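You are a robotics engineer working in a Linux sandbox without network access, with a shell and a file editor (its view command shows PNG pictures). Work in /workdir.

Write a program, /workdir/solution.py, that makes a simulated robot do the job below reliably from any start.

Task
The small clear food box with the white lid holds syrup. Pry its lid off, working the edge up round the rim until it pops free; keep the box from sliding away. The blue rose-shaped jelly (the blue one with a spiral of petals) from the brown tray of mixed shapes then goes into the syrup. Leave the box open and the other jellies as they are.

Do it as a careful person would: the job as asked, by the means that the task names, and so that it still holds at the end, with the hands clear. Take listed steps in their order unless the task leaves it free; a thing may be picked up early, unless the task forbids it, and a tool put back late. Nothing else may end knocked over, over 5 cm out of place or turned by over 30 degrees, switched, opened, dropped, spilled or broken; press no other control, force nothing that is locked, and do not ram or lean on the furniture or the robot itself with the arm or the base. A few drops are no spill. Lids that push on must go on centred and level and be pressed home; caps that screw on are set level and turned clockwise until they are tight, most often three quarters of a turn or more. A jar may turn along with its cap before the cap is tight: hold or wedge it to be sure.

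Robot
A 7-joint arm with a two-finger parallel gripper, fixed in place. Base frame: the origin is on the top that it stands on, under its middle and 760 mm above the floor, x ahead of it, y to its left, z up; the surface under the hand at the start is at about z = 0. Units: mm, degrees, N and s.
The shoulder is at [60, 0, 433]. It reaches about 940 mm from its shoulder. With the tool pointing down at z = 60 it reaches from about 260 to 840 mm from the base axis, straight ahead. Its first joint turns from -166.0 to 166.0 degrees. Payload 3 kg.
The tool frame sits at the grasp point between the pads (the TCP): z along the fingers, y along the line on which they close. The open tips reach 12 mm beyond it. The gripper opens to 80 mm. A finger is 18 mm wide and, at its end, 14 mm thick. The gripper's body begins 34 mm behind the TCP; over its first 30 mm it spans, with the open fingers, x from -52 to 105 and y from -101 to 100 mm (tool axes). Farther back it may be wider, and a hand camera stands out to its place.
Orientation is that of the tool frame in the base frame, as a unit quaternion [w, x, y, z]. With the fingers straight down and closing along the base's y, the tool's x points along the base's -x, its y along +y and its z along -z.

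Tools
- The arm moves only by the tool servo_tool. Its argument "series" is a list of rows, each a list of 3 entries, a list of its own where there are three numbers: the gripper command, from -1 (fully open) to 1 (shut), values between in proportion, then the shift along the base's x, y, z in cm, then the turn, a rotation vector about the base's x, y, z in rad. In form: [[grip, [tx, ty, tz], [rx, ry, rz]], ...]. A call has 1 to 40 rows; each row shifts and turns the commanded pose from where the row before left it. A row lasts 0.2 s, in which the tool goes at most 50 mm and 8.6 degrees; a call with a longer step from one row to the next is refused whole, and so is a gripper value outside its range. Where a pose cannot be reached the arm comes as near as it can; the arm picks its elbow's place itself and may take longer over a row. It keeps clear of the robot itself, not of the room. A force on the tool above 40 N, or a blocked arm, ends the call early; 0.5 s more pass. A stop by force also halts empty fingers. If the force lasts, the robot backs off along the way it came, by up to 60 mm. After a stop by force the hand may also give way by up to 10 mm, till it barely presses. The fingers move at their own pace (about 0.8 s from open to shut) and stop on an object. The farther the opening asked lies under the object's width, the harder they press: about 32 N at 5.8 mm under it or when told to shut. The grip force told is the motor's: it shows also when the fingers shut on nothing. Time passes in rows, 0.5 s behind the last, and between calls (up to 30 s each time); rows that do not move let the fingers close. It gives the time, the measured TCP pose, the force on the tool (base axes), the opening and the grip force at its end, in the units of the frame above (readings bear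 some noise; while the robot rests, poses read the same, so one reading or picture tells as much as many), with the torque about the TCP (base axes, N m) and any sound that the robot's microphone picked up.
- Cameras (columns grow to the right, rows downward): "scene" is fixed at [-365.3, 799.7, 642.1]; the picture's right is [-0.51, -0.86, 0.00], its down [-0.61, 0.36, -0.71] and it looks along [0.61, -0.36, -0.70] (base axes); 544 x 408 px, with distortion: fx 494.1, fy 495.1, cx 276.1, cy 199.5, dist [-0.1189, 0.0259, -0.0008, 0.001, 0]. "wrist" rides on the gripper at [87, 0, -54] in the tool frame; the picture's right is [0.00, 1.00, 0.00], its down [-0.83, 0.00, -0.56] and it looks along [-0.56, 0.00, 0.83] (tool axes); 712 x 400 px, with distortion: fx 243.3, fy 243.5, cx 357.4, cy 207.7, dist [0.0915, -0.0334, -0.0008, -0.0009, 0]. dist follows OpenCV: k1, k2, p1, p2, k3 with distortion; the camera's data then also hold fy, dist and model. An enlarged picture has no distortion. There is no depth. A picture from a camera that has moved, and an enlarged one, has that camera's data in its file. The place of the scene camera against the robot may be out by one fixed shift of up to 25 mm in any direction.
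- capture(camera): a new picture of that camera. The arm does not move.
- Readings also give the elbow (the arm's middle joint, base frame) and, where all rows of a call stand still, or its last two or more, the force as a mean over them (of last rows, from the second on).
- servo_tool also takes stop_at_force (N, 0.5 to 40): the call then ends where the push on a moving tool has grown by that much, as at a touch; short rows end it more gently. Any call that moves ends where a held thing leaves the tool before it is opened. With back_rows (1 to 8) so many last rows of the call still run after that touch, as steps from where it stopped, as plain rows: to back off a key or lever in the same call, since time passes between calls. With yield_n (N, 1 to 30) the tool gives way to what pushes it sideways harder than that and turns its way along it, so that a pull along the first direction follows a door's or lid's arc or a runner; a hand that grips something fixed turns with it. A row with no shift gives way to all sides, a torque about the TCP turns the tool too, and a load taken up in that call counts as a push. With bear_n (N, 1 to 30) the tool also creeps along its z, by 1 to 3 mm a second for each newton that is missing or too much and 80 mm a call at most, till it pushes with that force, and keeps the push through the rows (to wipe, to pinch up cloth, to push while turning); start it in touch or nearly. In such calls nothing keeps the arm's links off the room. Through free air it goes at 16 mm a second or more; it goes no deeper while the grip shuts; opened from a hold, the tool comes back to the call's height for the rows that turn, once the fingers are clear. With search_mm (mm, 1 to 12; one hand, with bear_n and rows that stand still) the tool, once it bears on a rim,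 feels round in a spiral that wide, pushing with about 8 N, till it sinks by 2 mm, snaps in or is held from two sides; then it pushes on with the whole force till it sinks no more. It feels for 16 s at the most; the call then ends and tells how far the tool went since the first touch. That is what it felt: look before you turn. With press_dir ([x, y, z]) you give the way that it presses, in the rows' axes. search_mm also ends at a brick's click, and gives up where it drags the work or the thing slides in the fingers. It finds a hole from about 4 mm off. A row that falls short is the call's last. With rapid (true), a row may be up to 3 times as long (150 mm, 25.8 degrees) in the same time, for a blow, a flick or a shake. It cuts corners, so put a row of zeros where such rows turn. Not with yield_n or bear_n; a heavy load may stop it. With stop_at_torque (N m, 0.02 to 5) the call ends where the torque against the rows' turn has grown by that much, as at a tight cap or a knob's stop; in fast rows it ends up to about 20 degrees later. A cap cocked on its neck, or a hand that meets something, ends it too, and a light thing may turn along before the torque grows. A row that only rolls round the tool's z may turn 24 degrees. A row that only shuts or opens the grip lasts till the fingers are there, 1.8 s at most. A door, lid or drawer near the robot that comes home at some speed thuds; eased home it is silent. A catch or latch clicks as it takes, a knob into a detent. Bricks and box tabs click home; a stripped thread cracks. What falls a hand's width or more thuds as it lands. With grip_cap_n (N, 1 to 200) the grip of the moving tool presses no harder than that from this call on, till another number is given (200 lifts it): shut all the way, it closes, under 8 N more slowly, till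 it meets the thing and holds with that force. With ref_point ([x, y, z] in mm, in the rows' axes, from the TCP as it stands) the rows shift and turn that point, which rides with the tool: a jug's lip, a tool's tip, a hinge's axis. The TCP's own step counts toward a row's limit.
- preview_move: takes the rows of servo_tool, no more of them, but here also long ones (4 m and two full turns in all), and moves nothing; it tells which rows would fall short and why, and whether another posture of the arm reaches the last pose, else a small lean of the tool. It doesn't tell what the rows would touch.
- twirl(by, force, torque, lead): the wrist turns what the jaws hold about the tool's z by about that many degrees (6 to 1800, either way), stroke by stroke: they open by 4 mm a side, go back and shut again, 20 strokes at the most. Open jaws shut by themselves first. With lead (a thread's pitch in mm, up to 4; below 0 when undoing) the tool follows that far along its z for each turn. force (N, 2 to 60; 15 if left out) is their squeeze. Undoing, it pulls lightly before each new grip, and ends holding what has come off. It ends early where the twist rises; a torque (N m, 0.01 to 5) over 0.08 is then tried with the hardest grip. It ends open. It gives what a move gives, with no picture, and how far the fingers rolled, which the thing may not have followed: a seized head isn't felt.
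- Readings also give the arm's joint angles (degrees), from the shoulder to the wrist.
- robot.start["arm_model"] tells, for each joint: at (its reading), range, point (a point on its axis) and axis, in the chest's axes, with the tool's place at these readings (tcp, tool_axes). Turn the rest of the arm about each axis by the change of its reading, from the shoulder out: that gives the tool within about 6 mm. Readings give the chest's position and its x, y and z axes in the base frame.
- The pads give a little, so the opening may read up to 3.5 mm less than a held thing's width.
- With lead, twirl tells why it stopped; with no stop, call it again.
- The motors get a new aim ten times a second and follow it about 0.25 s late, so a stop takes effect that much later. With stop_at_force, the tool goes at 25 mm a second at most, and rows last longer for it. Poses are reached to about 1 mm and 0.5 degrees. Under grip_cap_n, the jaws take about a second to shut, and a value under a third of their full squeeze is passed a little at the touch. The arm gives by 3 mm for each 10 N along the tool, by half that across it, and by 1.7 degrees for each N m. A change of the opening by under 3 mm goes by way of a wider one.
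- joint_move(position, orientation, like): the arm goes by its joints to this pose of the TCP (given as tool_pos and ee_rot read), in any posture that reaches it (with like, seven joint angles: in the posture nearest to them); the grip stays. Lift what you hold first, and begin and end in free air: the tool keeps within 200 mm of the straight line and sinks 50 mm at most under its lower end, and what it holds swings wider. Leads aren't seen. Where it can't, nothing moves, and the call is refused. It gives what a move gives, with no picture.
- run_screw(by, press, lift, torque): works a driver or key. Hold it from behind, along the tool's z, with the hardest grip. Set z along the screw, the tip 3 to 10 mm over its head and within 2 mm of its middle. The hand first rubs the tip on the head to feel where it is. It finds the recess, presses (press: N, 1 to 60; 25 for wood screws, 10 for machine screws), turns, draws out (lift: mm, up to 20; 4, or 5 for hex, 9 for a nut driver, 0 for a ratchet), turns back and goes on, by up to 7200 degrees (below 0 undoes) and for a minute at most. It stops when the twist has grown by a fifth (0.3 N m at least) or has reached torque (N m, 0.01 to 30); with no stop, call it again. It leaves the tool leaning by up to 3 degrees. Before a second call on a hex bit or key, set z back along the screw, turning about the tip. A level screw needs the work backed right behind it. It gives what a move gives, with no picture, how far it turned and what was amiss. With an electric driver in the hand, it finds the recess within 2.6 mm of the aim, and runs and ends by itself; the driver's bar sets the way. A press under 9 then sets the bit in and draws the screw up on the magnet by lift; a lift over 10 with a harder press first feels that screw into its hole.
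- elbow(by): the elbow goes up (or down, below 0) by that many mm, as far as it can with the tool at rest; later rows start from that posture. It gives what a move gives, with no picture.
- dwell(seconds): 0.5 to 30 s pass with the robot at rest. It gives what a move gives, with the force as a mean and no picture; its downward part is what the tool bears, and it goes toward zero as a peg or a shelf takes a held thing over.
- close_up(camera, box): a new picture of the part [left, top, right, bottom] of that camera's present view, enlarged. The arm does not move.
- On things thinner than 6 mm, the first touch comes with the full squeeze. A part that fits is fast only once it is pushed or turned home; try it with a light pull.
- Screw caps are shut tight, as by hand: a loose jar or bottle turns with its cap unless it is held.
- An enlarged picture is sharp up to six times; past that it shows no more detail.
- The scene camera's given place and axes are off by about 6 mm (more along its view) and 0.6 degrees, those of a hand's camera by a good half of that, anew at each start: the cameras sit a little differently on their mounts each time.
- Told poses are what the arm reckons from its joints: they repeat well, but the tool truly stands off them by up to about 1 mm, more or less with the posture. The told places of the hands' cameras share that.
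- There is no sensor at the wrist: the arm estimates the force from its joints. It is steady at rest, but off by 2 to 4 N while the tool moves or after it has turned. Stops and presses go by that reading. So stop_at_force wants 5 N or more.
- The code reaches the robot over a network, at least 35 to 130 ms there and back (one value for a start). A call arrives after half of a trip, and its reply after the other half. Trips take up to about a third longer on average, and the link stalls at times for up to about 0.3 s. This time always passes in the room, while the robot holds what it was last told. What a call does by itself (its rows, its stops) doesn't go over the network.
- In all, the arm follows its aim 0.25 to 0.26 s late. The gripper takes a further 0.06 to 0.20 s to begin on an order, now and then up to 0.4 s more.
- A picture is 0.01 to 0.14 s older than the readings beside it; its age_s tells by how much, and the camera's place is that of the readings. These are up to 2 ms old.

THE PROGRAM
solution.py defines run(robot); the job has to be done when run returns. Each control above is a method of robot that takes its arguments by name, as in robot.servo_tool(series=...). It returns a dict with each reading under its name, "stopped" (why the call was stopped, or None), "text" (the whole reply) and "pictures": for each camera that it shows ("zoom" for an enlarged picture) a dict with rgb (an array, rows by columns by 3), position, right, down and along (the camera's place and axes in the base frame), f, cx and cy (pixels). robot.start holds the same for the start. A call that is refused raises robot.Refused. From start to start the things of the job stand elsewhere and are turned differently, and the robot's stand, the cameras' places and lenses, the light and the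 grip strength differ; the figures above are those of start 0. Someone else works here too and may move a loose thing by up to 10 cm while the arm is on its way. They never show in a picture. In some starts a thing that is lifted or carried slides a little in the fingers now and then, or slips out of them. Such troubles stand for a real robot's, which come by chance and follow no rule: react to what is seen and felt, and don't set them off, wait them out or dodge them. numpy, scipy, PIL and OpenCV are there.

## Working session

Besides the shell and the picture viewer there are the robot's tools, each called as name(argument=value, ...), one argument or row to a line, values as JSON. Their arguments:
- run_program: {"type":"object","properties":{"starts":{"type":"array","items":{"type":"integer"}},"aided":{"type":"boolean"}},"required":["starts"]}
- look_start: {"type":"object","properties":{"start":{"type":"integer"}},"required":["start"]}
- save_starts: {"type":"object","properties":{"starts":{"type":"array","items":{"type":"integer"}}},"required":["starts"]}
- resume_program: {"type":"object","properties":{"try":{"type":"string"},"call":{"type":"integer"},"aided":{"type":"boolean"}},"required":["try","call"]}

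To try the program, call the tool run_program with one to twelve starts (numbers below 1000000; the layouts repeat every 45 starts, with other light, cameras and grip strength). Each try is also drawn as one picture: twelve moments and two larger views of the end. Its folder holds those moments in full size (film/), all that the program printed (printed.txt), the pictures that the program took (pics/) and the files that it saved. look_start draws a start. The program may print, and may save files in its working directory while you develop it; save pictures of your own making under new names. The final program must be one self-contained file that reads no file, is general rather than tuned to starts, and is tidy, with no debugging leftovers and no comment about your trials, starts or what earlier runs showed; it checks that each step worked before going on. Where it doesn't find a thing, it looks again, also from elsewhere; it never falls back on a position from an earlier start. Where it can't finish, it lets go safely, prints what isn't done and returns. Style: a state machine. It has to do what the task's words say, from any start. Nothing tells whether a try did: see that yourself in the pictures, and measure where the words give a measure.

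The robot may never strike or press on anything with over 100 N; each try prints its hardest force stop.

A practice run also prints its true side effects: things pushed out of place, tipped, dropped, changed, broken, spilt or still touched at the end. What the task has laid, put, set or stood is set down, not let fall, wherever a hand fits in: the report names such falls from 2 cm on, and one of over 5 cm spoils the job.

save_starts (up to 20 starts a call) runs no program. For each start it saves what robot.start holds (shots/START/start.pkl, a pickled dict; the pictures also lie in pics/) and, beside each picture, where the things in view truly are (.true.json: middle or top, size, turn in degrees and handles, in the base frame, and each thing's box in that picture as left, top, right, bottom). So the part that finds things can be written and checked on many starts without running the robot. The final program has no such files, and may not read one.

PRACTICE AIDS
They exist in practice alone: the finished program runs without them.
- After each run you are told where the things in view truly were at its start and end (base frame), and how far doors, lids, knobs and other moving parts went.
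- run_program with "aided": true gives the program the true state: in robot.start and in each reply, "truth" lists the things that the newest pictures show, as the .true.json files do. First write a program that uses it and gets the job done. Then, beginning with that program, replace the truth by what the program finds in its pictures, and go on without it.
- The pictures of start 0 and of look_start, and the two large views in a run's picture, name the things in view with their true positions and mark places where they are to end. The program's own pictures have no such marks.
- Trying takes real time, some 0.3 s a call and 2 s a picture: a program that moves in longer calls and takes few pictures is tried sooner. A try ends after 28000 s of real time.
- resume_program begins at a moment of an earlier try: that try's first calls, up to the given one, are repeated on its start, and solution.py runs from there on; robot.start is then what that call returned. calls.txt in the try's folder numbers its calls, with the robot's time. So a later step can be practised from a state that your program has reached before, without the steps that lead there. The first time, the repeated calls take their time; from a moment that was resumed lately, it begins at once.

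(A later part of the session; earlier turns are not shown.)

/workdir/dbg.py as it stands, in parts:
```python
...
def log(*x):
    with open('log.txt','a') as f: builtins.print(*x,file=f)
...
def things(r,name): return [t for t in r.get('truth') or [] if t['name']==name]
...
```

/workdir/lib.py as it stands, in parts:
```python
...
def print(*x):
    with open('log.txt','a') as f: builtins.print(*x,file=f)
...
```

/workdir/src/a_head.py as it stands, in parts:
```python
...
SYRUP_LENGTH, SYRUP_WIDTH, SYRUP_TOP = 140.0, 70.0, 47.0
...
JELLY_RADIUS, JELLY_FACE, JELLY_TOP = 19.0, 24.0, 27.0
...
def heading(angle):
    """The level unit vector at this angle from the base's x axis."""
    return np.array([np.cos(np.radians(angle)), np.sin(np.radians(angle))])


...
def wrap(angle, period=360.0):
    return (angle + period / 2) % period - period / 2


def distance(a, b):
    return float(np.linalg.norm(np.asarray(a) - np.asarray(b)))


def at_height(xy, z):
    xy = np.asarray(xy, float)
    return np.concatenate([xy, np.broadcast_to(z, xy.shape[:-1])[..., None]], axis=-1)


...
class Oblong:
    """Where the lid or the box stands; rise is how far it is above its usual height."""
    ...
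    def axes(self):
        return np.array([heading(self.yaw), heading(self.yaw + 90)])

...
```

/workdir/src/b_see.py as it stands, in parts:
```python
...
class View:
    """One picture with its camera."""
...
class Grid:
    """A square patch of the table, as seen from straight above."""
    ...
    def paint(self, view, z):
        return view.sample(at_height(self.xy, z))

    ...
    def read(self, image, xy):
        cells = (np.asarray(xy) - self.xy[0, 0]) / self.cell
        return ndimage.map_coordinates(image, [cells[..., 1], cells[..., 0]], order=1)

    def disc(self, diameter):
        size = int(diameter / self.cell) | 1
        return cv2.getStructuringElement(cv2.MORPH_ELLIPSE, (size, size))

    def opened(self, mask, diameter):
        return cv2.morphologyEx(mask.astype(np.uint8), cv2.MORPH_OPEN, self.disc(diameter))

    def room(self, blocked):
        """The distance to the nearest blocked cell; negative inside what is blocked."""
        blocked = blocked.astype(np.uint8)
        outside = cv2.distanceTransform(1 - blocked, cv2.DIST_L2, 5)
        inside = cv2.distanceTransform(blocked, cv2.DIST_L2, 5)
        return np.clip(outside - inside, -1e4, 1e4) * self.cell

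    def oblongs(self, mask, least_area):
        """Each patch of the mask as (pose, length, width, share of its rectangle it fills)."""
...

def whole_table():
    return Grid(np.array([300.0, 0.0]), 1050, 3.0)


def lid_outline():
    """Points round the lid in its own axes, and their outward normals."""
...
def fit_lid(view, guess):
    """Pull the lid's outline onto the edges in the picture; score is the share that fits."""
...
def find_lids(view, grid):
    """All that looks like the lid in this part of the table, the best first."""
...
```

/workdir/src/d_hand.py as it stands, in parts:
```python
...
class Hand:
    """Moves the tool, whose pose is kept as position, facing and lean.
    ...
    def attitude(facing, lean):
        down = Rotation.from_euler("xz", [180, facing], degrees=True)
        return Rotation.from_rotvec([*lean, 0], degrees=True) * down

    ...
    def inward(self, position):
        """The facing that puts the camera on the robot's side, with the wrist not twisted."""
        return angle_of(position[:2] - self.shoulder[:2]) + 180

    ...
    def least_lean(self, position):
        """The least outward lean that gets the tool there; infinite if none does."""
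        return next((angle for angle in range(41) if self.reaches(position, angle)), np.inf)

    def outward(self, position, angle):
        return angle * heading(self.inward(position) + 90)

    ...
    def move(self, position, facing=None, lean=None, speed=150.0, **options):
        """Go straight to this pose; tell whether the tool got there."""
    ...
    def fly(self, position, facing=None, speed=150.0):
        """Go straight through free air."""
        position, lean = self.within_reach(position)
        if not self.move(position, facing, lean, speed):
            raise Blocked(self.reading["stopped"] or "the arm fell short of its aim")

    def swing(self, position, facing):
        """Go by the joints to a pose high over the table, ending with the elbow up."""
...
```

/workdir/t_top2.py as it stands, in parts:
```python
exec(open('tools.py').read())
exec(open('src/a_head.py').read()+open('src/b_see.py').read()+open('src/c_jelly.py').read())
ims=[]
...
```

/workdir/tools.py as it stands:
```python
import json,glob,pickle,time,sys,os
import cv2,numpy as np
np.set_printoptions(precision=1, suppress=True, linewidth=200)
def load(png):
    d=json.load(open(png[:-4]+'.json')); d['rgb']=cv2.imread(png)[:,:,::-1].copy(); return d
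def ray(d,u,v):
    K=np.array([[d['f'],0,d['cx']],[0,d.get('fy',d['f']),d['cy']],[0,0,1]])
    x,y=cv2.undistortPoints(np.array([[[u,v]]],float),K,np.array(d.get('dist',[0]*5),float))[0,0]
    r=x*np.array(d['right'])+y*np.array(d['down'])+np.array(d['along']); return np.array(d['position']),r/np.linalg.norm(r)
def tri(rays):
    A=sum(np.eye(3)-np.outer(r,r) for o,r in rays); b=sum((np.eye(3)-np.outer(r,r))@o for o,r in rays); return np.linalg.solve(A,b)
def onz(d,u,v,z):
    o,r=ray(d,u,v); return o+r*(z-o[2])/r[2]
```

View /workdir/v/a.png

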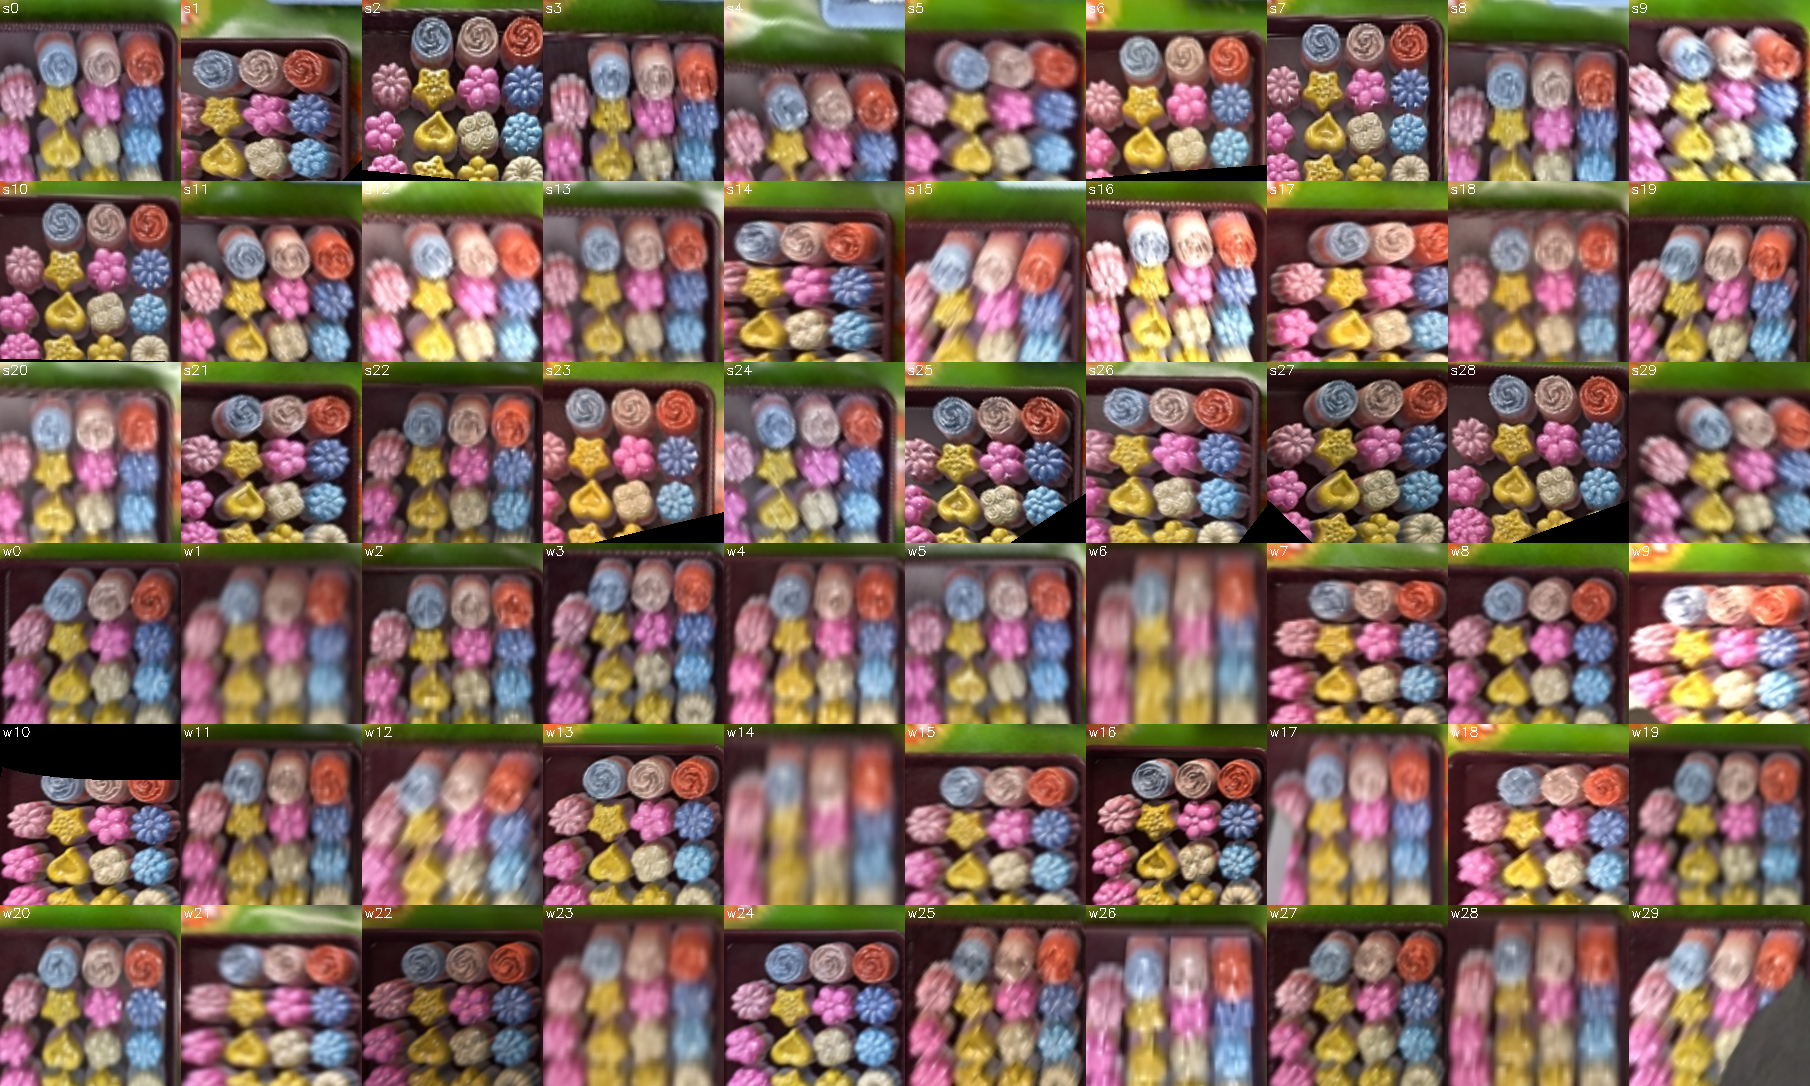

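```bash
cd /workdir && python3 - <<'E'
s=open('src/b_see.py').read()
s=s.replace('''    def room(self, blocked):''','''    def closed(self, mask, diameter):
        return cv2.morphologyEx(mask.astype(np.uint8), cv2.MORPH_CLOSE, self.disc(diameter))

    def share(self, mask, diameter):
        """The share of the mask in a disc round each cell."""
        return local_mean(mask, self.disc(diameter))

    def room(self, blocked):''')
s=s.replace('''def whole_table():''','''def local_mean(image, window, weights=1.0):
    return cv2.filter2D(image.astype(np.float32), -1, window * weights / window.sum(), borderType=cv2.BORDER_CONSTANT)


def whole_table():''')
open('src/b_see.py','w').write(s)
E
cat > src/c_jelly.py <<'E'
def find_syrup(view, grid):
    """The open box, known by the dark red surface of its syrup; None if it is not in view."""
    colours, seen = grid.paint(view, SYRUP_TOP)
    red, green, blue = np.moveaxis(cv2.GaussianBlur(colours, None, 1.0), -1, 0)
    finds = []
    for redness in (1.15, 1.3, 1.5, 1.8):
        for level in (60, 90, 130):
            syrup = seen & (red > redness * np.maximum(green, blue)) & (red < level)
            for box, length, width, fill in grid.oblongs(grid.opened(grid.closed(syrup, 9), 9), 4000):
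                box.score = fill - abs(length / SYRUP_LENGTH - 1) - abs(width / SYRUP_WIDTH - 1)
                finds.append(box)
    return max((box for box in finds if box.score > 0.55), key=lambda box: box.score, default=None)


def cloth_map(views, grid):
    """Where at least one of the views shows the bare cloth: green, with a yellow and orange print."""
    cloth = np.zeros(grid.xy.shape[:2], bool)
    for view in views:
        colours, _ = grid.paint(view, 0.0)
        cloth |= is_cloth(grid, colours)
    return grid.closed(cloth, 30) > 0


def is_cloth(grid, colours):
    red, green, blue = np.moveaxis(cv2.GaussianBlur(colours, None, 1.0), -1, 0)
    coloured = green - blue > 0.13 * np.maximum(red, green) + 3
    plain = grid.opened(coloured & (green > 1.08 * red), 6) > 0
    return ndimage.binary_propagation(plain, mask=grid.opened(coloured, 4) > 0)


def jelly_places(view, grid):
    """Places where jellies of mixed colours crowd on a dark tray, the likeliest first."""
    colours, seen = grid.paint(view, JELLY_FACE)
    red, green, blue = np.moveaxis(colours, -1, 0)
    kinds = [(red > 1.3 * green) & (blue > green) & (red > 110),
             (blue > 1.15 * red) & (green > red) & (blue > 90),
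             (green > 1.5 * blue) & (red > green) & (red < 1.5 * green) & (red > 90),
             seen & (red > green) & (colours.max(axis=2) < 100)]
    score = np.prod([np.clip(grid.share(kind, 150), 0, 0.2) for kind in kinds], axis=0) ** 0.25
    step = round(30 / grid.cell)
    places, score = grid.xy[::step, ::step].reshape(-1, 2), score[::step, ::step].ravel()
    return [places[i] for i in np.argsort(-score) if score[i] > 0.045]


def spiral_map(grid, colours):
    """High where ridges run round a cell on all sides, as on a rose; low on any other shape."""
    shade = np.sqrt(colours.mean(axis=2))
    blur = max(0.7, 0.6 / grid.cell)
    slope = (ndimage.gaussian_filter(shade, blur, order=(0, 1))
             + 1j * ndimage.gaussian_filter(shade, blur, order=(1, 0)))
    strength, direction = np.abs(slope), np.angle(slope)
    around = Grid(0, JELLY_RADIUS, grid.cell).offsets @ [1, 1j]
    ring, bearing = (np.abs(around) > 4) & (np.abs(around) < JELLY_RADIUS - 2), np.angle(around)
    sides = []
    for side in range(4):
        quarter = ring & (np.cos(bearing - side * np.pi / 2) > np.sqrt(0.5))
        circling = sum(local_mean(strength * wave(2 * direction), quarter, wave(2 * bearing))
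                       for wave in (np.cos, np.sin))
        sides.append(circling / (local_mean(strength, quarter) + 0.03 * grid.cell))
    return (np.min(sides, axis=0) + np.mean(sides, axis=0)) / 2


def find_roses(view, grid, least=0.3):
    colours, _ = grid.paint(view, JELLY_FACE)
    spiral = spiral_map(grid, colours)
    peaks = (spiral > least) & (spiral == cv2.dilate(spiral, grid.disc(25)))
    out=[]
    for xy,s in zip(grid.xy[peaks], spiral[peaks]):
        red, _, blue = Grid(xy, 11, 1.0).paint(view, JELLY_FACE)[0].mean(axis=(0, 1))
        out.append((xy,s,(blue-red)/(blue+red)))
    return sorted(out,key=lambda o:-o[1])


E
cat > t_rose.py <<'E'
exec(open('tools.py').read())
exec(open('src/a_head.py').read()+open('src/b_see.py').read()+open('src/c_jelly.py').read())
def truth(i):
    TT=json.load(open(f'shots/{i%45}/pics/000_scene.true.json'))['things']
    return np.array([t for t in TT if t['name']=='rose jelly'][0]['centre'][:2])
G=whole_table()
for i in range(30):
    j=truth(i);o=[]
    for c in('scene','wrist'):
        t0=time.time()
        L=jelly_places(View(load(f'shots/{i}/pics/000_{c}.png')),G)
        d=[distance(l,j) for l in L]
        o.append(f"{c[0]} n{len(L)} "+(f'first {d[0]:.0f} min {min(d):.0f} max {max(d):.0f}' if d else ''))
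    print(i,' | '.join(o),f'{time.time()-t0:.1f}')
for r in ['011_start21','013_start3','013_start5','013_start8','013_start17','013_start23']:
    j=truth(int(r.split('start')[1]))
    P=sorted(glob.glob(f'runs/{r}/pics/*.png'))[6:12]
    for p in P:
        v=View(load(p)); t0=time.time(); L=find_roses(v,Grid(j,200,0.6))
        print(r,p[-13:],round(v.eye[2]),[(np.round(l[0]-j,1).tolist(),round(float(l[1]),2),round(float(l[2]),2)) for l in L[:5]],f'{time.time()-t0:.1f}')
E
python3 t_rose.py
```

```text
0 s n167 first 192 min 14 max 727 | w n136 first 56 min 14 max 992 0.2
1 s n54 first 82 min 11 max 294 | w n140 first 176 min 11 max 430 0.2
2 s n102 first 50 min 12 max 449 | w n139 first 77 min 12 max 458 0.2
3 s n151 first 78 min 11 max 478 | w n136 first 39 min 11 max 427 0.2
4 s n132 first 237 min 15 max 1339 | w n160 first 178 min 15 max 438 0.2
5 s n152 first 193 min 18 max 439 | w n144 first 45 min 18 max 443 0.2
6 s n95 first 260 min 15 max 440 | w n142 first 201 min 15 max 410 0.2
7 s n97 first 55 min 15 max 410 | w n109 first 173 min 15 max 349 0.2
8 s n150 first 202 min 12 max 470 | w n116 first 76 min 12 max 417 0.2
9 s n141 first 181 min 14 max 943 | w n131 first 181 min 14 max 421 0.2
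10 s n95 first 45 min 18 max 439 | w n118 first 163 min 18 max 571 0.2
11 s n118 first 203 min 15 max 428 | w n133 first 55 min 15 max 415 0.2
12 s n150 first 204 min 14 max 444 | w n133 first 104 min 14 max 437 0.2
13 s n148 first 64 min 11 max 430 | w n143 first 64 min 11 max 594 0.2
14 s n87 first 55 min 15 max 295 | w n139 first 201 min 15 max 415 0.2
15 s n163 first 193 min 18 max 430 | w n145 first 168 min 18 max 579 0.2
16 s n133 first 172 min 19 max 440 | w n119 first 173 min 15 max 415 0.2
17 s n143 first 214 min 3 max 450 | w n118 first 172 min 3 max 377 0.2
18 s n137 first 203 min 11 max 449 | w n136 first 186 min 11 max 430 0.2
19 s n155 first 203 min 15 max 440 | w n148 first 55 min 15 max 924 0.2
20 s n134 first 84 min 15 max 415 | w n148 first 55 min 15 max 445 0.2
21 s n141 first 55 min 15 max 438 | w n111 first 55 min 15 max 351 0.2
22 s n144 first 74 min 18 max 443 | w n113 first 163 min 18 max 413 0.2
23 s n62 first 72 min 14 max 399 | w n136 first 166 min 14 max 429 0.2
24 s n174 first 174 min 9 max 1327 | w n146 first 59 min 9 max 597 0.2
25 s n59 first 61 min 18 max 331 | w n115 first 75 min 18 max 430 0.2
26 s n61 first 42 min 12 max 231 | w n137 first 124 min 12 max 392 0.2
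27 s n106 first 320 min 11 max 449 | w n136 first 78 min 11 max 430 0.2
28 s n70 first 59 min 9 max 393 | w n135 first 174 min 9 max 408 0.2
29 s n148 first 194 min 13 max 456 | w n137 first 272 min 13 max 438 0.2
011_start21 026_wrist.png 353 [([149.4, -74.4], 0.77, -0.56), ([158.4, -15.6], 0.66, -0.29), ([-2.4, -82.2], 0.47, -0.5), ([-87.6, -162.0], 0.46, -0.12), ([-84.6, -3.0], 0.45, -0.45)] 0.5
011_start21 028_wrist.png 213 [([150.6, -66.6], 0.53, -0.54), ([2.4, -2.4], 0.53, 0.13), ([-84.0, -0.6], 0.52, -0.47), ([-44.4, 0.0], 0.52, -0.13), ([159.6, -13.2], 0.46, -0.34)] 0.4
011_start21 /029_zoom.png 213 [([2.4, 0.0], 0.73, 0.12), ([-41.4, 0.6], 0.72, -0.12), ([-85.2, 0.6], 0.7, -0.46), ([-121.8, -48.0], 0.4, -0.47), ([34.2, -26.4], 0.33, -0.11)] 0.4
011_start21 032_wrist.png 212 [([-45.0, 4.2], 0.6, -0.13), ([-88.2, 4.8], 0.58, -0.44), ([-0.6, 1.8], 0.58, 0.12), ([-140.4, -22.2], 0.44, -0.34), ([157.8, -24.6], 0.41, -0.32)] 0.4
011_start21 /033_zoom.png 212 [([-0.6, 3.6], 0.74, 0.12), ([-43.8, 3.6], 0.72, -0.13), ([-88.2, 4.2], 0.69, -0.46), ([99.6, -12.0], 0.35, -0.59), ([73.2, 46.8], 0.35, -0.49)] 0.4
011_start21 035_wrist.png 108 [([-2.4, 3.0], 0.6, 0.11), ([-5.4, -85.2], 0.49, -0.5), ([-44.4, 157.2], 0.36, -0.54), ([47.4, -46.8], 0.32, -0.15), ([120.6, -1.2], 0.32, -0.51)] 0.4
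013_start3 027_wrist.png 353 [([148.2, 52.8], 0.68, -0.52), ([114.0, 99.6], 0.62, -0.27), ([160.2, 120.0], 0.61, -0.16), ([-67.8, -61.2], 0.55, -0.43), ([-37.8, -30.0], 0.51, -0.09)] 0.4
013_start3 029_wrist.png 214 [([-3.0, 7.8], 0.57, 0.16), ([-33.6, -24.0], 0.56, -0.1), ([-66.6, -54.6], 0.55, -0.45), ([148.8, 63.0], 0.52, -0.5), ([160.8, 127.2], 0.46, -0.18)] 0.5
013_start3 /030_zoom.png 214 [([-4.2, 7.8], 0.73, 0.16), ([-34.8, -22.8], 0.73, -0.09), ([-64.2, -53.4], 0.7, -0.43), ([15.6, 96.0], 0.51, -0.49), ([63.0, 78.0], 0.41, -0.67)] 0.5
013_start3 033_wrist.png 213 [([-31.2, -36.0], 0.65, -0.09), ([0.0, -4.8], 0.64, 0.16), ([-61.2, -66.6], 0.6, -0.42), ([-171.0, -169.8], 0.46, -0.15), ([130.2, 88.8], 0.43, -0.29)] 0.4
013_start3 /034_zoom.png 213 [([-0.6, -4.8], 0.75, 0.17), ([-31.8, -35.4], 0.74, -0.09), ([-61.8, -66.0], 0.71, -0.44), ([79.2, 52.2], 0.49, -0.61), ([39.0, 120.0], 0.48, -0.65)] 0.4
013_start3 036_wrist.png 108 [([1.2, -2.4], 0.63, 0.17), ([-87.0, -79.2], 0.46, 0.01), ([40.2, 22.8], 0.45, -0.12), ([60.6, -66.0], 0.41, -0.49), ([-145.8, 36.0], 0.4, -0.53)] 0.4
013_start5 025_wrist.png 353 [([71.4, 144.6], 0.73, -0.52), ([13.2, 156.0], 0.65, -0.26), ([121.8, -90.0], 0.57, -0.1), ([81.6, -3.0], 0.48, -0.49), ([14.4, -159.0], 0.47, -0.28)] 0.5
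013_start5 027_wrist.png 214 [([66.6, 151.2], 0.66, -0.5), ([-2.4, -88.8], 0.59, -0.43), ([-3.0, -43.8], 0.58, -0.1), ([-3.6, -1.2], 0.58, 0.15), ([164.4, -88.2], 0.54, -0.1)] 0.5
013_start5 /028_zoom.png 214 [([-3.6, -0.6], 0.74, 0.14), ([-3.6, -89.4], 0.71, -0.41), ([-3.6, -44.4], 0.71, -0.09), ([-58.8, 78.6], 0.36, -0.4)] 0.4
013_start5 031_wrist.png 214 [([-0.6, -1.8], 0.61, 0.14), ([-0.6, -46.2], 0.59, -0.1), ([1.2, -88.8], 0.56, -0.42), ([24.6, -144.6], 0.42, -0.3), ([28.8, 157.8], 0.41, -0.29)] 0.4
013_start5 /032_zoom.png 214 [([0.0, -1.2], 0.74, 0.14), ([-0.6, -45.6], 0.73, -0.1), ([0.6, -89.4], 0.7, -0.41), ([-6.6, 97.8], 0.4, -0.15), ([-32.4, -125.4], 0.35, -0.59)] 0.4
013_start5 034_wrist.png 109 [([-6.6, -3.6], 0.58, 0.14), ([87.6, -6.6], 0.5, -0.5), ([-155.4, -40.2], 0.42, -0.5), ([-179.4, -9.6], 0.39, -0.03), ([64.8, 24.6], 0.32, -0.18)] 0.4
013_start8 026_wrist.png 354 [([161.4, 55.2], 0.71, -0.56), ([126.0, 105.0], 0.63, -0.29), ([172.8, 126.0], 0.57, -0.17), ([-27.6, -28.2], 0.48, -0.13), ([-58.8, -61.2], 0.43, -0.46)] 0.4
013_start8 028_wrist.png 213 [([160.2, 60.0], 0.6, -0.53), ([3.0, 2.4], 0.59, 0.12), ([-28.8, -28.8], 0.57, -0.13), ([-61.8, -61.8], 0.55, -0.47), ([61.2, -183.6], 0.53, -0.13)] 0.4
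013_start8 /029_zoom.png 213 [([-28.8, -28.8], 0.74, -0.13), ([2.4, 2.4], 0.74, 0.13), ([-58.8, -60.6], 0.71, -0.47), ([22.2, 93.0], 0.5, -0.52), ([-39.6, 25.2], 0.45, -0.6)] 0.4
013_start8 032_wrist.png 214 [([-33.0, -32.4], 0.6, -0.13), ([175.8, 113.4], 0.6, -0.17), ([-63.6, -64.2], 0.59, -0.44), ([-0.6, 0.0], 0.59, 0.12), ([-187.8, 135.6], 0.49, -0.1)] 0.4
013_start8 /033_zoom.png 214 [([-1.2, 0.0], 0.74, 0.13), ([-32.4, -31.8], 0.74, -0.14), ([-63.6, -63.6], 0.72, -0.47), ([-109.2, -54.0], 0.46, -0.57), ([78.0, 57.0], 0.41, -0.56)] 0.4
013_start8 035_wrist.png 108 [([-6.0, -0.6], 0.55, 0.12), ([58.8, -69.6], 0.46, -0.52), ([36.6, 25.8], 0.41, -0.16), ([-145.2, -126.6], 0.38, -0.03), ([-67.2, -111.6], 0.38, -0.39)] 0.4
013_start17 028_wrist.png 353 [([157.8, 54.0], 0.8, -0.55), ([27.6, -148.2], 0.74, -0.13), ([55.8, -175.8], 0.69, -0.13), ([123.0, 101.4], 0.67, -0.24), ([169.8, 123.0], 0.64, -0.09)] 0.4
013_start17 031_wrist.png 214 [([58.8, -178.8], 0.69, -0.14), ([30.0, -149.4], 0.69, -0.14), ([155.4, 56.4], 0.66, -0.54), ([-165.6, -165.0], 0.62, -0.15), ([-28.8, -29.4], 0.61, -0.13)] 0.4
013_start17 /032_zoom.png 214 [([2.4, 0.6], 0.74, 0.1), ([-27.6, -30.0], 0.72, -0.11), ([-58.2, -61.2], 0.71, -0.43), ([69.0, 72.6], 0.48, -0.72), ([-63.0, -1.2], 0.48, -0.83)] 0.4
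013_start17 035_wrist.png 214 [([172.8, 111.6], 0.61, -0.12), ([-1.8, 2.4], 0.61, 0.09), ([-33.6, -24.6], 0.58, -0.13), ([-63.6, -59.4], 0.58, -0.44), ([-174.0, -163.8], 0.52, -0.13)] 0.4
013_start17 /036_zoom.png 214 [([-1.8, 3.0], 0.74, 0.09), ([-63.6, -59.4], 0.73, -0.43), ([-33.6, -27.6], 0.72, -0.11), ([-43.8, 19.2], 0.55, -0.04), ([-111.6, -54.6], 0.5, -0.68)] 0.4
013_start17 038_wrist.png 109 [([-4.2, 1.2], 0.6, 0.09), ([55.2, -64.2], 0.49, -0.53), ([-63.0, -104.4], 0.42, -0.39), ([36.0, 27.0], 0.41, -0.18), ([-103.2, 46.2], 0.38, 0.17)] 0.4
013_start23 025_wrist.png 354 [([74.4, 145.8], 0.76, -0.57), ([15.0, 156.6], 0.63, -0.3), ([123.0, -91.8], 0.54, -0.16), ([0.0, -88.2], 0.54, -0.49), ([82.2, -2.4], 0.53, -0.54)] 0.4
013_start23 027_wrist.png 214 [([68.4, 153.6], 0.68, -0.55), ([-5.4, -42.0], 0.6, -0.16), ([-4.2, -86.4], 0.6, -0.49), ([-1.8, 3.6], 0.57, 0.08), ([123.6, -87.0], 0.55, -0.17)] 0.4
013_start23 /028_zoom.png 214 [([-4.2, 3.6], 0.74, 0.09), ([-4.8, -41.4], 0.73, -0.16), ([-4.8, -87.0], 0.71, -0.49), ([28.8, -96.6], 0.32, 0.13), ([-63.0, 75.6], 0.32, -0.54)] 0.4
013_start23 031_wrist.png 214 [([1.8, -2.4], 0.63, 0.08), ([1.8, -46.8], 0.58, -0.16), ([2.4, -90.6], 0.56, -0.48), ([25.2, -145.8], 0.41, -0.36), ([87.6, -133.8], 0.4, -0.7)] 0.4
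013_start23 /032_zoom.png 214 [([1.8, -1.8], 0.74, 0.09), ([1.2, -46.8], 0.73, -0.17), ([1.8, -91.8], 0.68, -0.5), ([-13.8, 96.6], 0.5, -0.14), ([46.2, -3.6], 0.32, -0.52)] 0.4
013_start23 034_wrist.png 108 [([-3.0, -4.8], 0.59, 0.08), ([93.0, -8.4], 0.48, -0.56), ([-149.4, -49.8], 0.47, -0.49), ([-33.0, 90.0], 0.37, -0.47), ([68.4, 23.4], 0.36, -0.27)] 0.4
```

```bash
cd /workdir && cat > t_col.py <<'E'
exec(open('tools.py').read())
exec(open('src/a_head.py').read()+open('src/b_see.py').read()+open('src/c_jelly.py').read())
R=[]
for c in('scene','wrist'):
  for i in range(30):
    TT=json.load(open(f'shots/{i}/pics/000_scene.true.json'))['things']
    j=np.array([t for t in TT if t['name']=='rose jelly'][0]['centre'][:2]); yaw=TT[0]['yaw']
    g=Grid(j,150,1.0); g.xy=j+(g.offsets)@Oblong(j,yaw).axes
    v=View(load(f'shots/{i}/pics/000_{c}.png'))
    col,s=g.paint(v,24.)
    m=cv2.blur(col,(22,22)); B=(m[...,2]-m[...,0])/(m[...,2]+m[...,0]+1); Gn=(m[...,1]-m[...,0])/(m[...,1]+m[...,0]+1)
    sub=(B[120:180,120:180]-B[120:180,120+86:180+86]); y,x=np.unravel_index(sub.argmax(),sub.shape); y+=120;x+=120
    w=Grid(np.array(TT[0]['centre'][:2]),15,1.).paint(v,64.)[0].mean((0,1))
    R.append([B[y,x],B[y,x+44],Gn[y,x],Gn[y,x+44],(w[2]-w[0])/(w[2]+w[0]+1),m[y,x].max()])
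R=np.array(R); np.set_printoptions(precision=2)
print(R[np.argsort(R[:,0])][[0,1,2,3,4,5,6,7,-8,-7,-6,-5,-4,-3,-2,-1]]); print(np.argsort(R[:,0])); print(R.min(0),R.max(0))
E
python3 t_col.py
```

```text
[[ -0.17  -0.19  -0.25  -0.24  -0.01 150.59]
 [  0.01  -0.19  -0.03  -0.13   0.   190.68]
 [  0.03  -0.12  -0.    -0.08  -0.   197.44]
 [  0.04  -0.19  -0.    -0.13  -0.07 143.77]
 [  0.04  -0.14  -0.02  -0.12   0.   151.07]
 [  0.05  -0.18   0.    -0.12  -0.   167.4 ]
 [  0.06  -0.16   0.01  -0.12  -0.06 160.43]
 [  0.06  -0.15   0.02  -0.1   -0.05 146.32]
 [  0.14  -0.1    0.06  -0.09  -0.   180.49]
 [  0.14  -0.08   0.05  -0.08   0.   165.02]
 [  0.14  -0.1    0.07  -0.08   0.01 174.8 ]
 [  0.15  -0.09   0.07  -0.07   0.02 170.5 ]
 [  0.15  -0.1    0.06  -0.08  -0.   155.26]
 [  0.16  -0.09   0.06  -0.09   0.   155.53]
 [  0.17  -0.07   0.07  -0.07   0.02 172.93]
 [  0.18  -0.04   0.08  -0.06   0.03 181.38]]
[14 39 16 23  4 17 18 58 46 37 53  6 55 36 42 44 12 15 34 52 48 11 57 13 41 40 47 45 28 31 51 59 22 21 10  2 43 27 19  7 26  1 20 25 56 29 32  9 49 38  3 33  5 35 50  8 30 54  0 24]
[-0.17 -0.19 -0.25 -0.24 -0.07 93.95] [  0.18  -0.04   0.08  -0.05   0.03 215.6 ]
```

```bash
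cd /workdir && python3 - <<'E'
s=open('src/c_jelly.py').read()
s=s[:s.index('def spiral_map')]+'''def spiral_map(grid, colours):
    """High where ridges run round a cell on all sides, as on a rose; low on any other shape."""
    shade = np.sqrt(colours.mean(axis=2))
    ridges = shade - ndimage.gaussian_filter(shade, 2 / grid.cell)
    slope = (ndimage.gaussian_filter(ridges, 0.6 / grid.cell, order=(0, 1))
             + 1j * ndimage.gaussian_filter(ridges, 0.6 / grid.cell, order=(1, 0)))
    strength, direction = np.abs(slope) / grid.cell, np.angle(slope)
    around = Grid(0, JELLY_RADIUS, grid.cell).offsets @ [1, 1j]
    ring, bearing = (np.abs(around) > 4) & (np.abs(around) < JELLY_RADIUS - 2), np.angle(around)
    sides = []
    for side in range(4):
        quarter = ring & (np.cos(bearing - side * np.pi / 2) > np.sqrt(0.5))
        circling = sum(local_mean(strength * wave(2 * direction), quarter, wave(2 * bearing))
                       for wave in (np.cos, np.sin))
        sides.append(circling / (local_mean(strength, quarter) + 0.06))
    return (np.min(sides, axis=0) + np.mean(sides, axis=0)) / 2


def blueness(view, xy):
    red, _, blue = Grid(xy, 11, 1.0).paint(view, JELLY_FACE)[0].mean(axis=(0, 1))
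    return (blue - red) / (blue + red + 1)


def find_blue_rose(view, grid, least_spiral=0.45):
    """The middle of the blue jelly with a spiral of petals; None if it is not in view."""
    spiral = spiral_map(grid, grid.paint(view, JELLY_FACE)[0])
    roses = grid.xy[(spiral > least_spiral) & (spiral == cv2.dilate(spiral, grid.disc(25)))]
    blue_roses = [xy for xy in roses if blueness(view, xy) > 0]
    return max(blue_roses, key=lambda xy: blueness(view, xy), default=None)


'''
open('src/c_jelly.py','w').write(s)
E
cat > t_rose.py <<'E'
exec(open('tools.py').read())
exec(open('src/a_head.py').read()+open('src/b_see.py').read()+open('src/c_jelly.py').read())
def truth(i):
    TT=json.load(open(f'shots/{i%45}/pics/000_scene.true.json'))['things']
    return np.array([t for t in TT if t['name']=='rose jelly'][0]['centre'][:2]),TT[0]
RUNS=['011_start21','013_start3','013_start5','013_start8','013_start17','013_start23']
if __name__=='__main__':
  for r in RUNS:
    j,b=truth(int(r.split('start')[1]))
    A=sorted(glob.glob(f'runs/{r}/pics/*.png'))
    o=[]
    for p in A[6:12]:
        v=View(load(p)); g=Grid(j,200,0.6); sp=spiral_map(g,g.paint(v,24.)[0]); pk=(sp>0.2)&(sp==cv2.dilate(sp,g.disc(25)))
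        L=[(distance(xy,j),s,blueness(v,xy)) for xy,s in zip(g.xy[pk],sp[pk])]
        o.append(f"{p[-9:-4]}{v.eye[2]:.0f}: {max([l[1] for l in L if l[0]<15],default=0):.2f}/{max([l[1] for l in L if l[0]>15 and l[2]>-0.03],default=0):.2f}")
    print(r,*o)
    c=np.array(b['centre'][:2]); o=[]
    for p in A[2:]:
        v=View(load(p)); B=find_syrup(v,Grid(c,300,1.5))
        if B: o.append(f"{p[-13:-8]}: {np.round((B.centre-c)@Oblong(c,b['yaw']).axes.T)} y{wrap(B.yaw-b['yaw'],180):.0f} s{B.score:.2f}")
    print('   syrup',*o); o=[]
    for p in A[2:5]:
        v=View(load(p))
        for B in find_lids(v,Grid(c,300,2.))+[fit_lid(v,Oblong(c,b['yaw']))]: o.append(f"{p[-13:-8]}: {np.round((B.centre-c)@Oblong(c,b['yaw']).axes.T)} y{wrap(B.yaw-b['yaw'],180):.0f} r{B.rise:.0f} s{B.score:.2f}")
    print('   lid',*o)
E
python3 t_rose.py
```

```text
011_start21 wrist353: 0.32/0.39 wrist213: 0.57/0.23 _zoom213: 0.74/0.27 wrist212: 0.62/0.23 _zoom212: 0.76/0.23 wrist108: 0.62/0.21
   syrup 023_w: [3. 0.] y0 s0.80 026_w: [-2. -0.] y0 s0.78 044_w: [ 2. -1.] y0 s0.80 051_w: [ 1. -1.] y0 s0.87 /052_: [ 1. -1.] y0 s0.88
   lid 002_w: [-0.  0.] y-0 r2 s0.98 002_w: [-84. 222.] y90 r-6 s0.49 002_w: [-0.  0.] y-0 r2 s0.98 005_w: [-2. -1.] y-0 r1 s1.00 005_w: [-69. 170.] y89 r0 s0.46 005_w: [-2. -1.] y-0 r1 s1.00 007_w: [-2. -1.] y-1 r1 s0.53
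013_start3 wrist353: 0.46/0.31 wrist214: 0.61/0.25 _zoom214: 0.74/0.26 wrist213: 0.68/0.34 _zoom213: 0.76/0.25 wrist108: 0.64/0.39
   syrup 024_w: [11. -4.] y1 s0.75 027_w: [ 7. -6.] y0 s0.73 045_w: [5. 6.] y0 s0.89 048_s: [ 4. 16.] y0 s0.58 051_w: [5. 6.] y0 s0.89 /052_: [5. 6.] y0 s0.90
   lid 002_w: [ 7. -5.] y-0 r-0 s0.96 002_w: [-90. 209.] y90 r0 s0.46 002_w: [ 7. -5.] y-0 r-0 s0.96 004_w: [ 5. -6.] y-0 r-2 s1.00 004_w: [-85. 183.] y90 r-11 s0.54 004_w: [ 5. -6.] y-0 r-1 s1.00 007_w: [ 5. -6.] y-0 r-2 s0.59
013_start5 wrist353: 0.45/0.33 wrist214: 0.64/0.28 _zoom214: 0.74/0.28 wrist214: 0.64/0.23 _zoom214: 0.76/0.26 wrist109: 0.61/0.28
   syrup 022_w: [ 7. -1.] y0 s0.82 025_w: [-2. -8.] y0 s0.58 043_w: [2. 0.] y0 s0.86 051_w: [2. 1.] y0 s0.82 /052_: [2. 1.] y0 s0.81
   lid 002_w: [ 4. -1.] y-0 r3 s1.00 002_w: [-77. 217.] y90 r-4 s0.48 002_w: [ 4. -1.] y0 r3 s1.00 004_w: [ 5. -1.] y0 r2 s1.00 004_w: [-68. 179.] y89 r-2 s0.47 004_w: [ 5. -1.] y0 r2 s1.00 007_w: [ 3. -0.] y0 r3 s0.72 007_w: [-55. 137.] y89 r-4 s0.67 007_w: [ 3. -0.] y-0 r3 s0.71
013_start8 wrist354: 0.36/0.32 wrist213: 0.63/0.24 _zoom213: 0.74/0.28 wrist214: 0.65/0.31 _zoom214: 0.75/0.26 wrist108: 0.55/0.27
   syrup 024_w: [ 1. -1.] y0 s0.67 044_w: [ 2. -1.] y0 s0.87 053_w: [2. 0.] y1 s0.88 /054_: [ 2. -1.] y0 s0.87
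   lid 002_w: [ 1. -1.] y0 r6 s1.00 002_w: [ 1. -1.] y0 r6 s1.00 004_w: [ 1. -1.] y0 r5 s1.00 004_w: [ 1. -1.] y0 r5 s1.00 007_w: [-0. -1.] y-0 r5 s0.83
013_start17 wrist353: 0.32/0.29 wrist214: 0.54/0.26 _zoom214: 0.75/0.28 wrist214: 0.66/0.26 _zoom214: 0.76/0.32 wrist109: 0.61/0.29
   syrup 026_w: [ 2. -3.] y0 s0.83 028_w: [-2. -4.] y0 s0.80 047_w: [ 2. -2.] y-2 s0.75 054_w: [ 2. -5.] y1 s0.88 /056_: [ 2. -6.] y0 s0.87
   lid 002_w: [-1. -1.] y-0 r2 s1.00 002_w: [-98. 218.] y90 r-5 s0.48 002_w: [-1. -1.] y-0 r2 s1.00 004_w: [-1. -1.] y-0 r0 s1.00 004_w: [-85. 178.] y90 r-1 s0.47 004_w: [-1. -1.] y-0 r0 s1.00 007_w: [-3. -1.] y-0 r-0 s0.89 007_w: [-80. 135.] y90 r-4 s0.65 007_w: [-3. -1.] y-0 r-0 s0.88
013_start23 wrist354: 0.43/0.29 wrist214: 0.60/0.29 _zoom214: 0.75/0.30 wrist214: 0.67/0.28 _zoom214: 0.75/0.22 wrist108: 0.61/0.00
   syrup 022_w: [ 2. -2.] y0 s0.80 025_w: [-3. -7.] y-1 s0.65 031_w: [-4. -3.] y0 s0.61 043_w: [2. 4.] y0 s0.74 050_w: [ 2. -1.] y0 s0.84 /052_: [ 2. -1.] y0 s0.84
   lid 002_w: [ 6. -2.] y-1 r6 s1.00 002_w: [-243.  111.] y88 r9 s0.53 002_w: [ 6. -2.] y-1 r6 s1.00 005_w: [ 4. -2.] y-1 r6 s1.00 005_w: [-202.  105.] y89 r16 s0.54 005_w: [ 4. -2.] y-0 r6 s1.00 007_w: [ 3. -1.] y-1 r6 s0.68 007_w: [ 3. -1.] y-1 r6 s0.68
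```

```bash
cd /workdir && cat > t_rel.py <<'E'
exec(open('tools.py').read())
exec(open('src/a_head.py').read()+open('src/b_see.py').read()+open('src/c_jelly.py').read()+open('src/d_hand.py').read())
class R: start=pickle.load(open('shots/0/start.pkl','rb'))
h=Hand(R); print(R.start['arm_model'])
pts,nrm=lid_outline(); inner=pts-12*nrm; outer=pts-4*nrm
def hits(P,opening,m):
    x,y,z=P.T; y=np.abs(y)
    body=(z<-34+m)&(x>-52-m)&(x<105+m)&(y<101+m)
    fin=(z<12+m)&(np.abs(x)<9.5+m)&(y<opening/2+15+m+np.maximum(0,-6.5-z)*0.58)
    jel=(z<15+m)&(z>-9-m)&(np.hypot(x,y)<21+m)
    return (body|fin|jel).any()
for r in (700,760,780,800,826,851,868,890):
    c=np.array([60.+r,0]); rim=np.vstack([at_height(c+inner,61.),at_height(c+outer,61.),at_height(c+inner*.97,45.),at_height(c+inner*.95,30.)])
    o=[]
    for tw in (90,105,120,135,150,180,0,45,60):
        best=None
        for al in range(0,-46,-5):
            for z in range(30,80):
                p=np.array([c[0]+al,0,z]); a0=h.least_lean(p)
                if a0>36: continue
                if not hits(h.attitude(180-tw,h.outward(p,a0)).inv().apply(rim-p),43,3):
                    if best is None or z<best[0]: best=(z,al,a0)
                    break
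        o.append(f'{tw}:{best}')
    print(r,*o)
E
python3 t_rel.py; cat runs/011_start21/log.txt | tail -6; cat runs/013_start5/log.txt | tail -5; cat runs/013_start17/log.txt | tail -5
```

```text
{'at': [76.61, -3.29, 7.18, 146.13, 0.7, 37.16, 83.26], 'range': [[-164.0, 164.0], [-99.0, 99.0], [-164.0, 164.0], [6.0, 174.0], [-164.0, 164.0], [-33.0, 179.0], [-209.0, 119.0]], 'point': [[60.0, 0.0, 0.0], [60.0, 0.0, 0.0], [55.8, -17.7, 315.5], [64.7, 64.2, 320.2], [98.8, 359.9, 63.9], [98.8, 359.9, 63.9], [109.1, 447.2, -43.1]], 'axis': [[0.0, 0.0, 1.0], [-0.9728, 0.2316, 0.0], [-0.0133, -0.0559, 0.9984], [-0.9941, 0.1084, -0.0072], [0.0711, 0.5996, -0.7971], [-0.993, 0.1181, 0.0002], [-0.0003, -0.0002, -1.0]], 'slides': [False, False, False, False, False, False, False], 'tcp': [109.1, 447.2, -143.1], 'tool_axes': [[-1.0, 0.0007, 0.0003], [0.0007, 1.0, -0.0002], [-0.0003, -0.0002, -1.0]]}
700 90:(31, 0, 0) 105:(31, 0, 0) 120:(31, 0, 0) 135:(61, 0, 0) 150:(77, 0, 0) 180:(77, 0, 0) 0:(77, 0, 0) 45:(61, 0, 0) 60:(31, 0, 0)
760 90:(31, 0, 0) 105:(31, 0, 0) 120:(31, 0, 0) 135:(61, 0, 0) 150:(77, 0, 0) 180:(77, 0, 0) 0:(77, 0, 0) 45:(61, 0, 0) 60:(31, 0, 0)
780 90:(32, -15, 1) 105:(32, -15, 1) 120:(31, -20, 0) 135:(60, 0, 3) 150:(77, 0, 2) 180:(77, 0, 2) 0:(77, 0, 2) 45:(60, 0, 3) 60:(31, -20, 0)
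800 90:(38, -15, 7) 105:(38, -15, 7) 120:(38, -15, 7) 135:(53, -5, 9) 150:(77, -10, 5) 180:(77, -10, 5) 0:(77, -10, 5) 45:(53, -5, 9) 60:(38, -15, 7)
826 90:(47, -15, 15) 105:(49, -15, 15) 120:(47, -15, 15) 135:(54, -25, 11) 150:(77, -35, 5) 180:(77, -35, 5) 0:(77, -35, 5) 45:(54, -25, 11) 60:(47, -15, 15)
851 90:(60, -15, 26) 105:(61, -15, 26) 120:(59, -15, 26) 135:(59, -25, 21) 150:(79, -20, 20) 180:(78, -35, 14) 0:(78, -35, 14) 45:(59, -25, 21) 60:(59, -15, 26)
868 90:(69, -20, 32) 105:(69, -20, 32) 120:(68, -25, 29) 135:(65, -25, 30) 150:(79, -35, 21) 180:(79, -20, 30) 0:(79, -20, 30) 45:(65, -25, 30) 60:(68, -25, 29)
890 90:(78, -35, 36) 105:(79, -35, 36) 120:(78, -35, 36) 135:(78, -35, 36) 150:None 180:(79, -40, 31) 0:(79, -40, 31) 45:(78, -35, 36) 60:(78, -35, 36)
jgrip 50.4 [ 616.8 -306.1   29.6] lean 0 Fz 0.3 w 34.0 | lly [617,-307,13]  t z28 
jup 53.3 [ 616.4 -307.2   99.6] lean 0 Fz -0.7 w 29.8 | lly [617,-309,82]  t z96 
over 58.0 [908.2 -49.5 115.5] lean 26 Fz -2.4 w 29.8 | lly [916,-51,99]  t z116 | box [925,-50,30] 180 t0 z[0,61] 
in 61.7 [909.3 -50.   69.9] lean 35 Fz 1.3 w 29.8 | lly [919,-52,55]  t z73 | box [925,-50,30] 180 t0 z[0,61] 
open 63.2 [909.3 -50.1  69.8] lean 35 Fz 1.5 w 42.7 | lly [928,-50,14]  t z28 | box [925,-50,30] 180 t0 z[0,61] 
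out 65.6 [909.  -50.7 121.3] lean 35 Fz 0.5 w 42.7 | lly [928,-50,14]  t z28 | box [925,-50,30] 180 t0 z[0,61] 
jup 50.5 [257.9 466.   98.8] lean 1 Fz -0.5 w 18.5 | lly [264,473,13]  t z27 ['stopped in row 12: the held thing left the tool; the command']
over 55.3 [  0.1 764.5 114.3] lean 0 Fz 0.8 w 0.0 | lly [264,473,13]  t z27 | box [0,780,30] -90 t0 z[0,61] 
in 60.5 [  0.2 765.4  35. ] lean 0 Fz 0.8 w 0.0 | lly [264,473,13]  t z27 | box [0,780,30] -90 t0 z[0,61] 
open 62.3 [  0.5 765.3  34.7] lean 0 Fz 0.3 w 42.5 | lly [264,473,13]  t z27 | box [0,780,30] -90 t0 z[0,61] 
out 65.9 [  0.5 765.3 120.2] lean 0 Fz 0.7 w 42.5 | lly [264,473,13]  t z27 | box [0,780,30] -90 t0 z[0,61] 
jup 53.2 [511.8 147.4  99.7] lean 0 Fz 0.7 w 29.6 | lly [512,147,82]  t z97 
over 57.9 [539.9 539.5 115.9] lean 0 Fz -1.5 w 29.6 | lly [540,539,98]  t z113 | box [537,540,30] -135 t0 z[0,61] 
in 62.9 [540.2 539.3  35.5] lean 0 Fz 0.1 w 29.6 | lly [540,538,18]  t z33 | box [537,540,30] -135 t0 z[0,61] 
open 64.3 [540.1 540.2  35.7] lean 0 Fz 1.7 w 42.7 | lly [540,538,14]  t z28 | box [537,540,30] -135 t0 z[0,61] 
out 67.9 [539.8 539.7 120.8] lean 0 Fz -0.8 w 42.7 | lly [540,538,14]  t z28 | box [537,540,30] -135 t0 z[0,61] 
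```

```bash
cd /workdir && python3 - <<'E'
import pickle,numpy as np
np.set_printoptions(precision=0, suppress=True, linewidth=200)
L=[(i,pickle.load(open(f'shots/{i}/start.pkl','rb'))) for i in range(30)]
for i,s in sorted(L,key=lambda x:x[1]['elbow'][0]): print(i,np.array(s['joint angles']),np.array(s['tool_pos']),np.array(s['elbow']))
E
cat > e5.py <<'E'
def fk(robot,q):
    m=robot.start['arm_model']; R=Rotation.identity(); t=np.zeros(3)
    for a,at,p,ax in zip(q,m['at'],m['point'],m['axis']):
        r=Rotation.from_rotvec((a-at)*np.array(ax),degrees=True); t=t+R.apply(p-r.apply(p)); R=R*r
    return R.apply(m['tcp'])+t+robot.start['chest position'], R*Rotation.from_matrix(np.transpose(m['tool_axes']))
def run(robot):
    h=Hand(robot)
    b=things(robot.start,'food box')[0]; c=np.array(b['centre'][:2])
    def go():
        try:
            h.swing(at_height(c,300),h.inward(c)+90); log('swing ok',h.reading['clock'],h.reading['joint angles']); return True
        except (robot.Refused,Blocked) as e: log('swing',type(e).__name__,e)
    if not go():
        for q in ([64,-85,49,115,39,118,49],[82,-73,5,114,13,131,2],[81,-28,-5,121,1,101,18]):
            p,R=fk(robot,q); x,y,z,w=R.as_quat().tolist()
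            try:
                r=robot.joint_move(position=p.tolist(),orientation=[w,x,y,z],like=q); log(q,r['joint angles'],r['stopped'],r['clock'])
            except robot.Refused as e: log(q,e)
        if not go(): return
    h.fly(at_height(c,200))
    d=heading(h.inward(c)+180)
    for a in (0,25):
      h.move(at_height(h.shoulder[:2]+760*d,150),lean=h.outward(c,a))
      for W in (704,708,711,714,717):
        cos,sin=heading(a); up=150-433+207*cos-88*sin; r=np.sqrt(W*W-up*up)+207*sin+88*cos
        p=at_height(h.shoulder[:2]+r*d,150); ok=h.move(p,speed=60); log(a,W,ok,h.measured-p,h.reading['joint angles'],h.reading['contact_force'])
E
cat src/a_head.py src/b_see.py src/d_hand.py dbg.py e5.py > solution.py
```

```text
14 [ 12. -54.  93. 111.  56.  75.  86.] [-245.  504.  355.] [-209.   29.  616.]
26 [ 12. -54.  94. 111.  56.  75.  86.] [-247.  502.  354.] [-208.   28.  617.]
6 [ 12. -47.  97. 111.  50.  71.  91.] [-259.  496.  361.] [-188.   29.  643.]
18 [ -1. -27.  -0. 156.  -0.  51.  -1.] [430.  -5. 369.] [ -9.   1. 752.]
1 [ 46. -14.  51. 137.  13.  53.  88.] [-10. 469. 377.] [ -3.  26. 752.]
23 [ 53.  -7.  58. 131.   8.  53. 107.] [-132.  467.  378.] [  6.  46. 752.]
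28 [126.   4.  -7. 126.   1.  50. 118.] [-200.  473.  351.] [  7.  91. 742.]
12 [ 73. -21.   1. 158.   1.  43.  74.] [163. 358. 326.] [ 47. -36. 757.]
15 [  2. -17.   3. 148.   1.  49.   4.] [479.  34. 364.] [ 48.   3. 759.]
4 [ 94.  -0.   0. 138.   0.  42.  94.] [ 25. 486. 314.] [ 54.  80. 750.]
5 [ 92.   3.   0. 136.   0.  41.  92.] [ 46. 500. 300.] [ 57.  99. 744.]
24 [ 45. -15.   2. 144.   1.  51.  46.] [363. 317. 374.] [ 58.   2. 760.]
2 [ 90.   3.  -0. 131.   0.  46.  90.] [ 60. 520. 332.] [ 60.  97. 745.]
25 [ 59. -13.   1. 142.   0.  51.  60.] [285. 389. 374.] [ 64.  11. 759.]
9 [  8. -14. -16. 155.  -6.  39.  -3.] [457. -48. 303.] [ 65. -22. 759.]
0 [ 77.  -3.   7. 146.   1.  37.  83.] [109. 447. 290.] [ 65.  64. 753.]
11 [ 86.   5.   1. 138.  -0.  37.  86.] [ 92. 494. 279.] [ 67. 108. 741.]
19 [ 75.  -4.   3. 136.   0.  49.  78.] [160. 479. 357.] [ 71.  57. 754.]
27 [ 29. -11.   2. 146.   0.  44.  31.] [436. 227. 336.] [ 79.  13. 759.]
22 [ 52.  -8.   2. 155.   1.  33.  54.] [296. 327. 272.] [ 81.  32. 757.]
29 [ 64.  -4.   3. 144.   0.  40.  66.] [243. 420. 304.] [ 83.  56. 754.]
17 [ 62.  -3.   2. 146.   0.  37.  64.] [256. 406. 288.] [ 88.  60. 753.]
20 [ 76.   7.   0. 130.   0.  42.  76.] [187. 516. 301.] [ 90. 119. 736.]
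8 [ 11.  -9.   3. 139.   1.  49.  13.] [514. 109. 364.] [ 92.  10. 758.]
13 [ 57.  -1.   1. 138.   0.  43.  58.] [316. 415. 318.] [101.  66. 750.]
10 [ 44.  -3.   2. 148.   0.  35.  46.] [364. 321. 281.] [104.  47. 753.]
7 [-44.  -2.  -1. 139.   0.  43. -44.] [ 403. -335.  320.] [110. -49. 752.]
3 [ 42.   2.   1. 132.   0.  46.  43.] [436. 351. 335.] [127.  62. 747.]
16 [ 55.   8.   0. 133.  -0.  39.  56.] [355. 428. 282.] [131. 103. 735.]
21 [-46.   5.  -3. 138.   0.  37. -48.] [ 388. -367.  276.] [133. -80. 741.]
```

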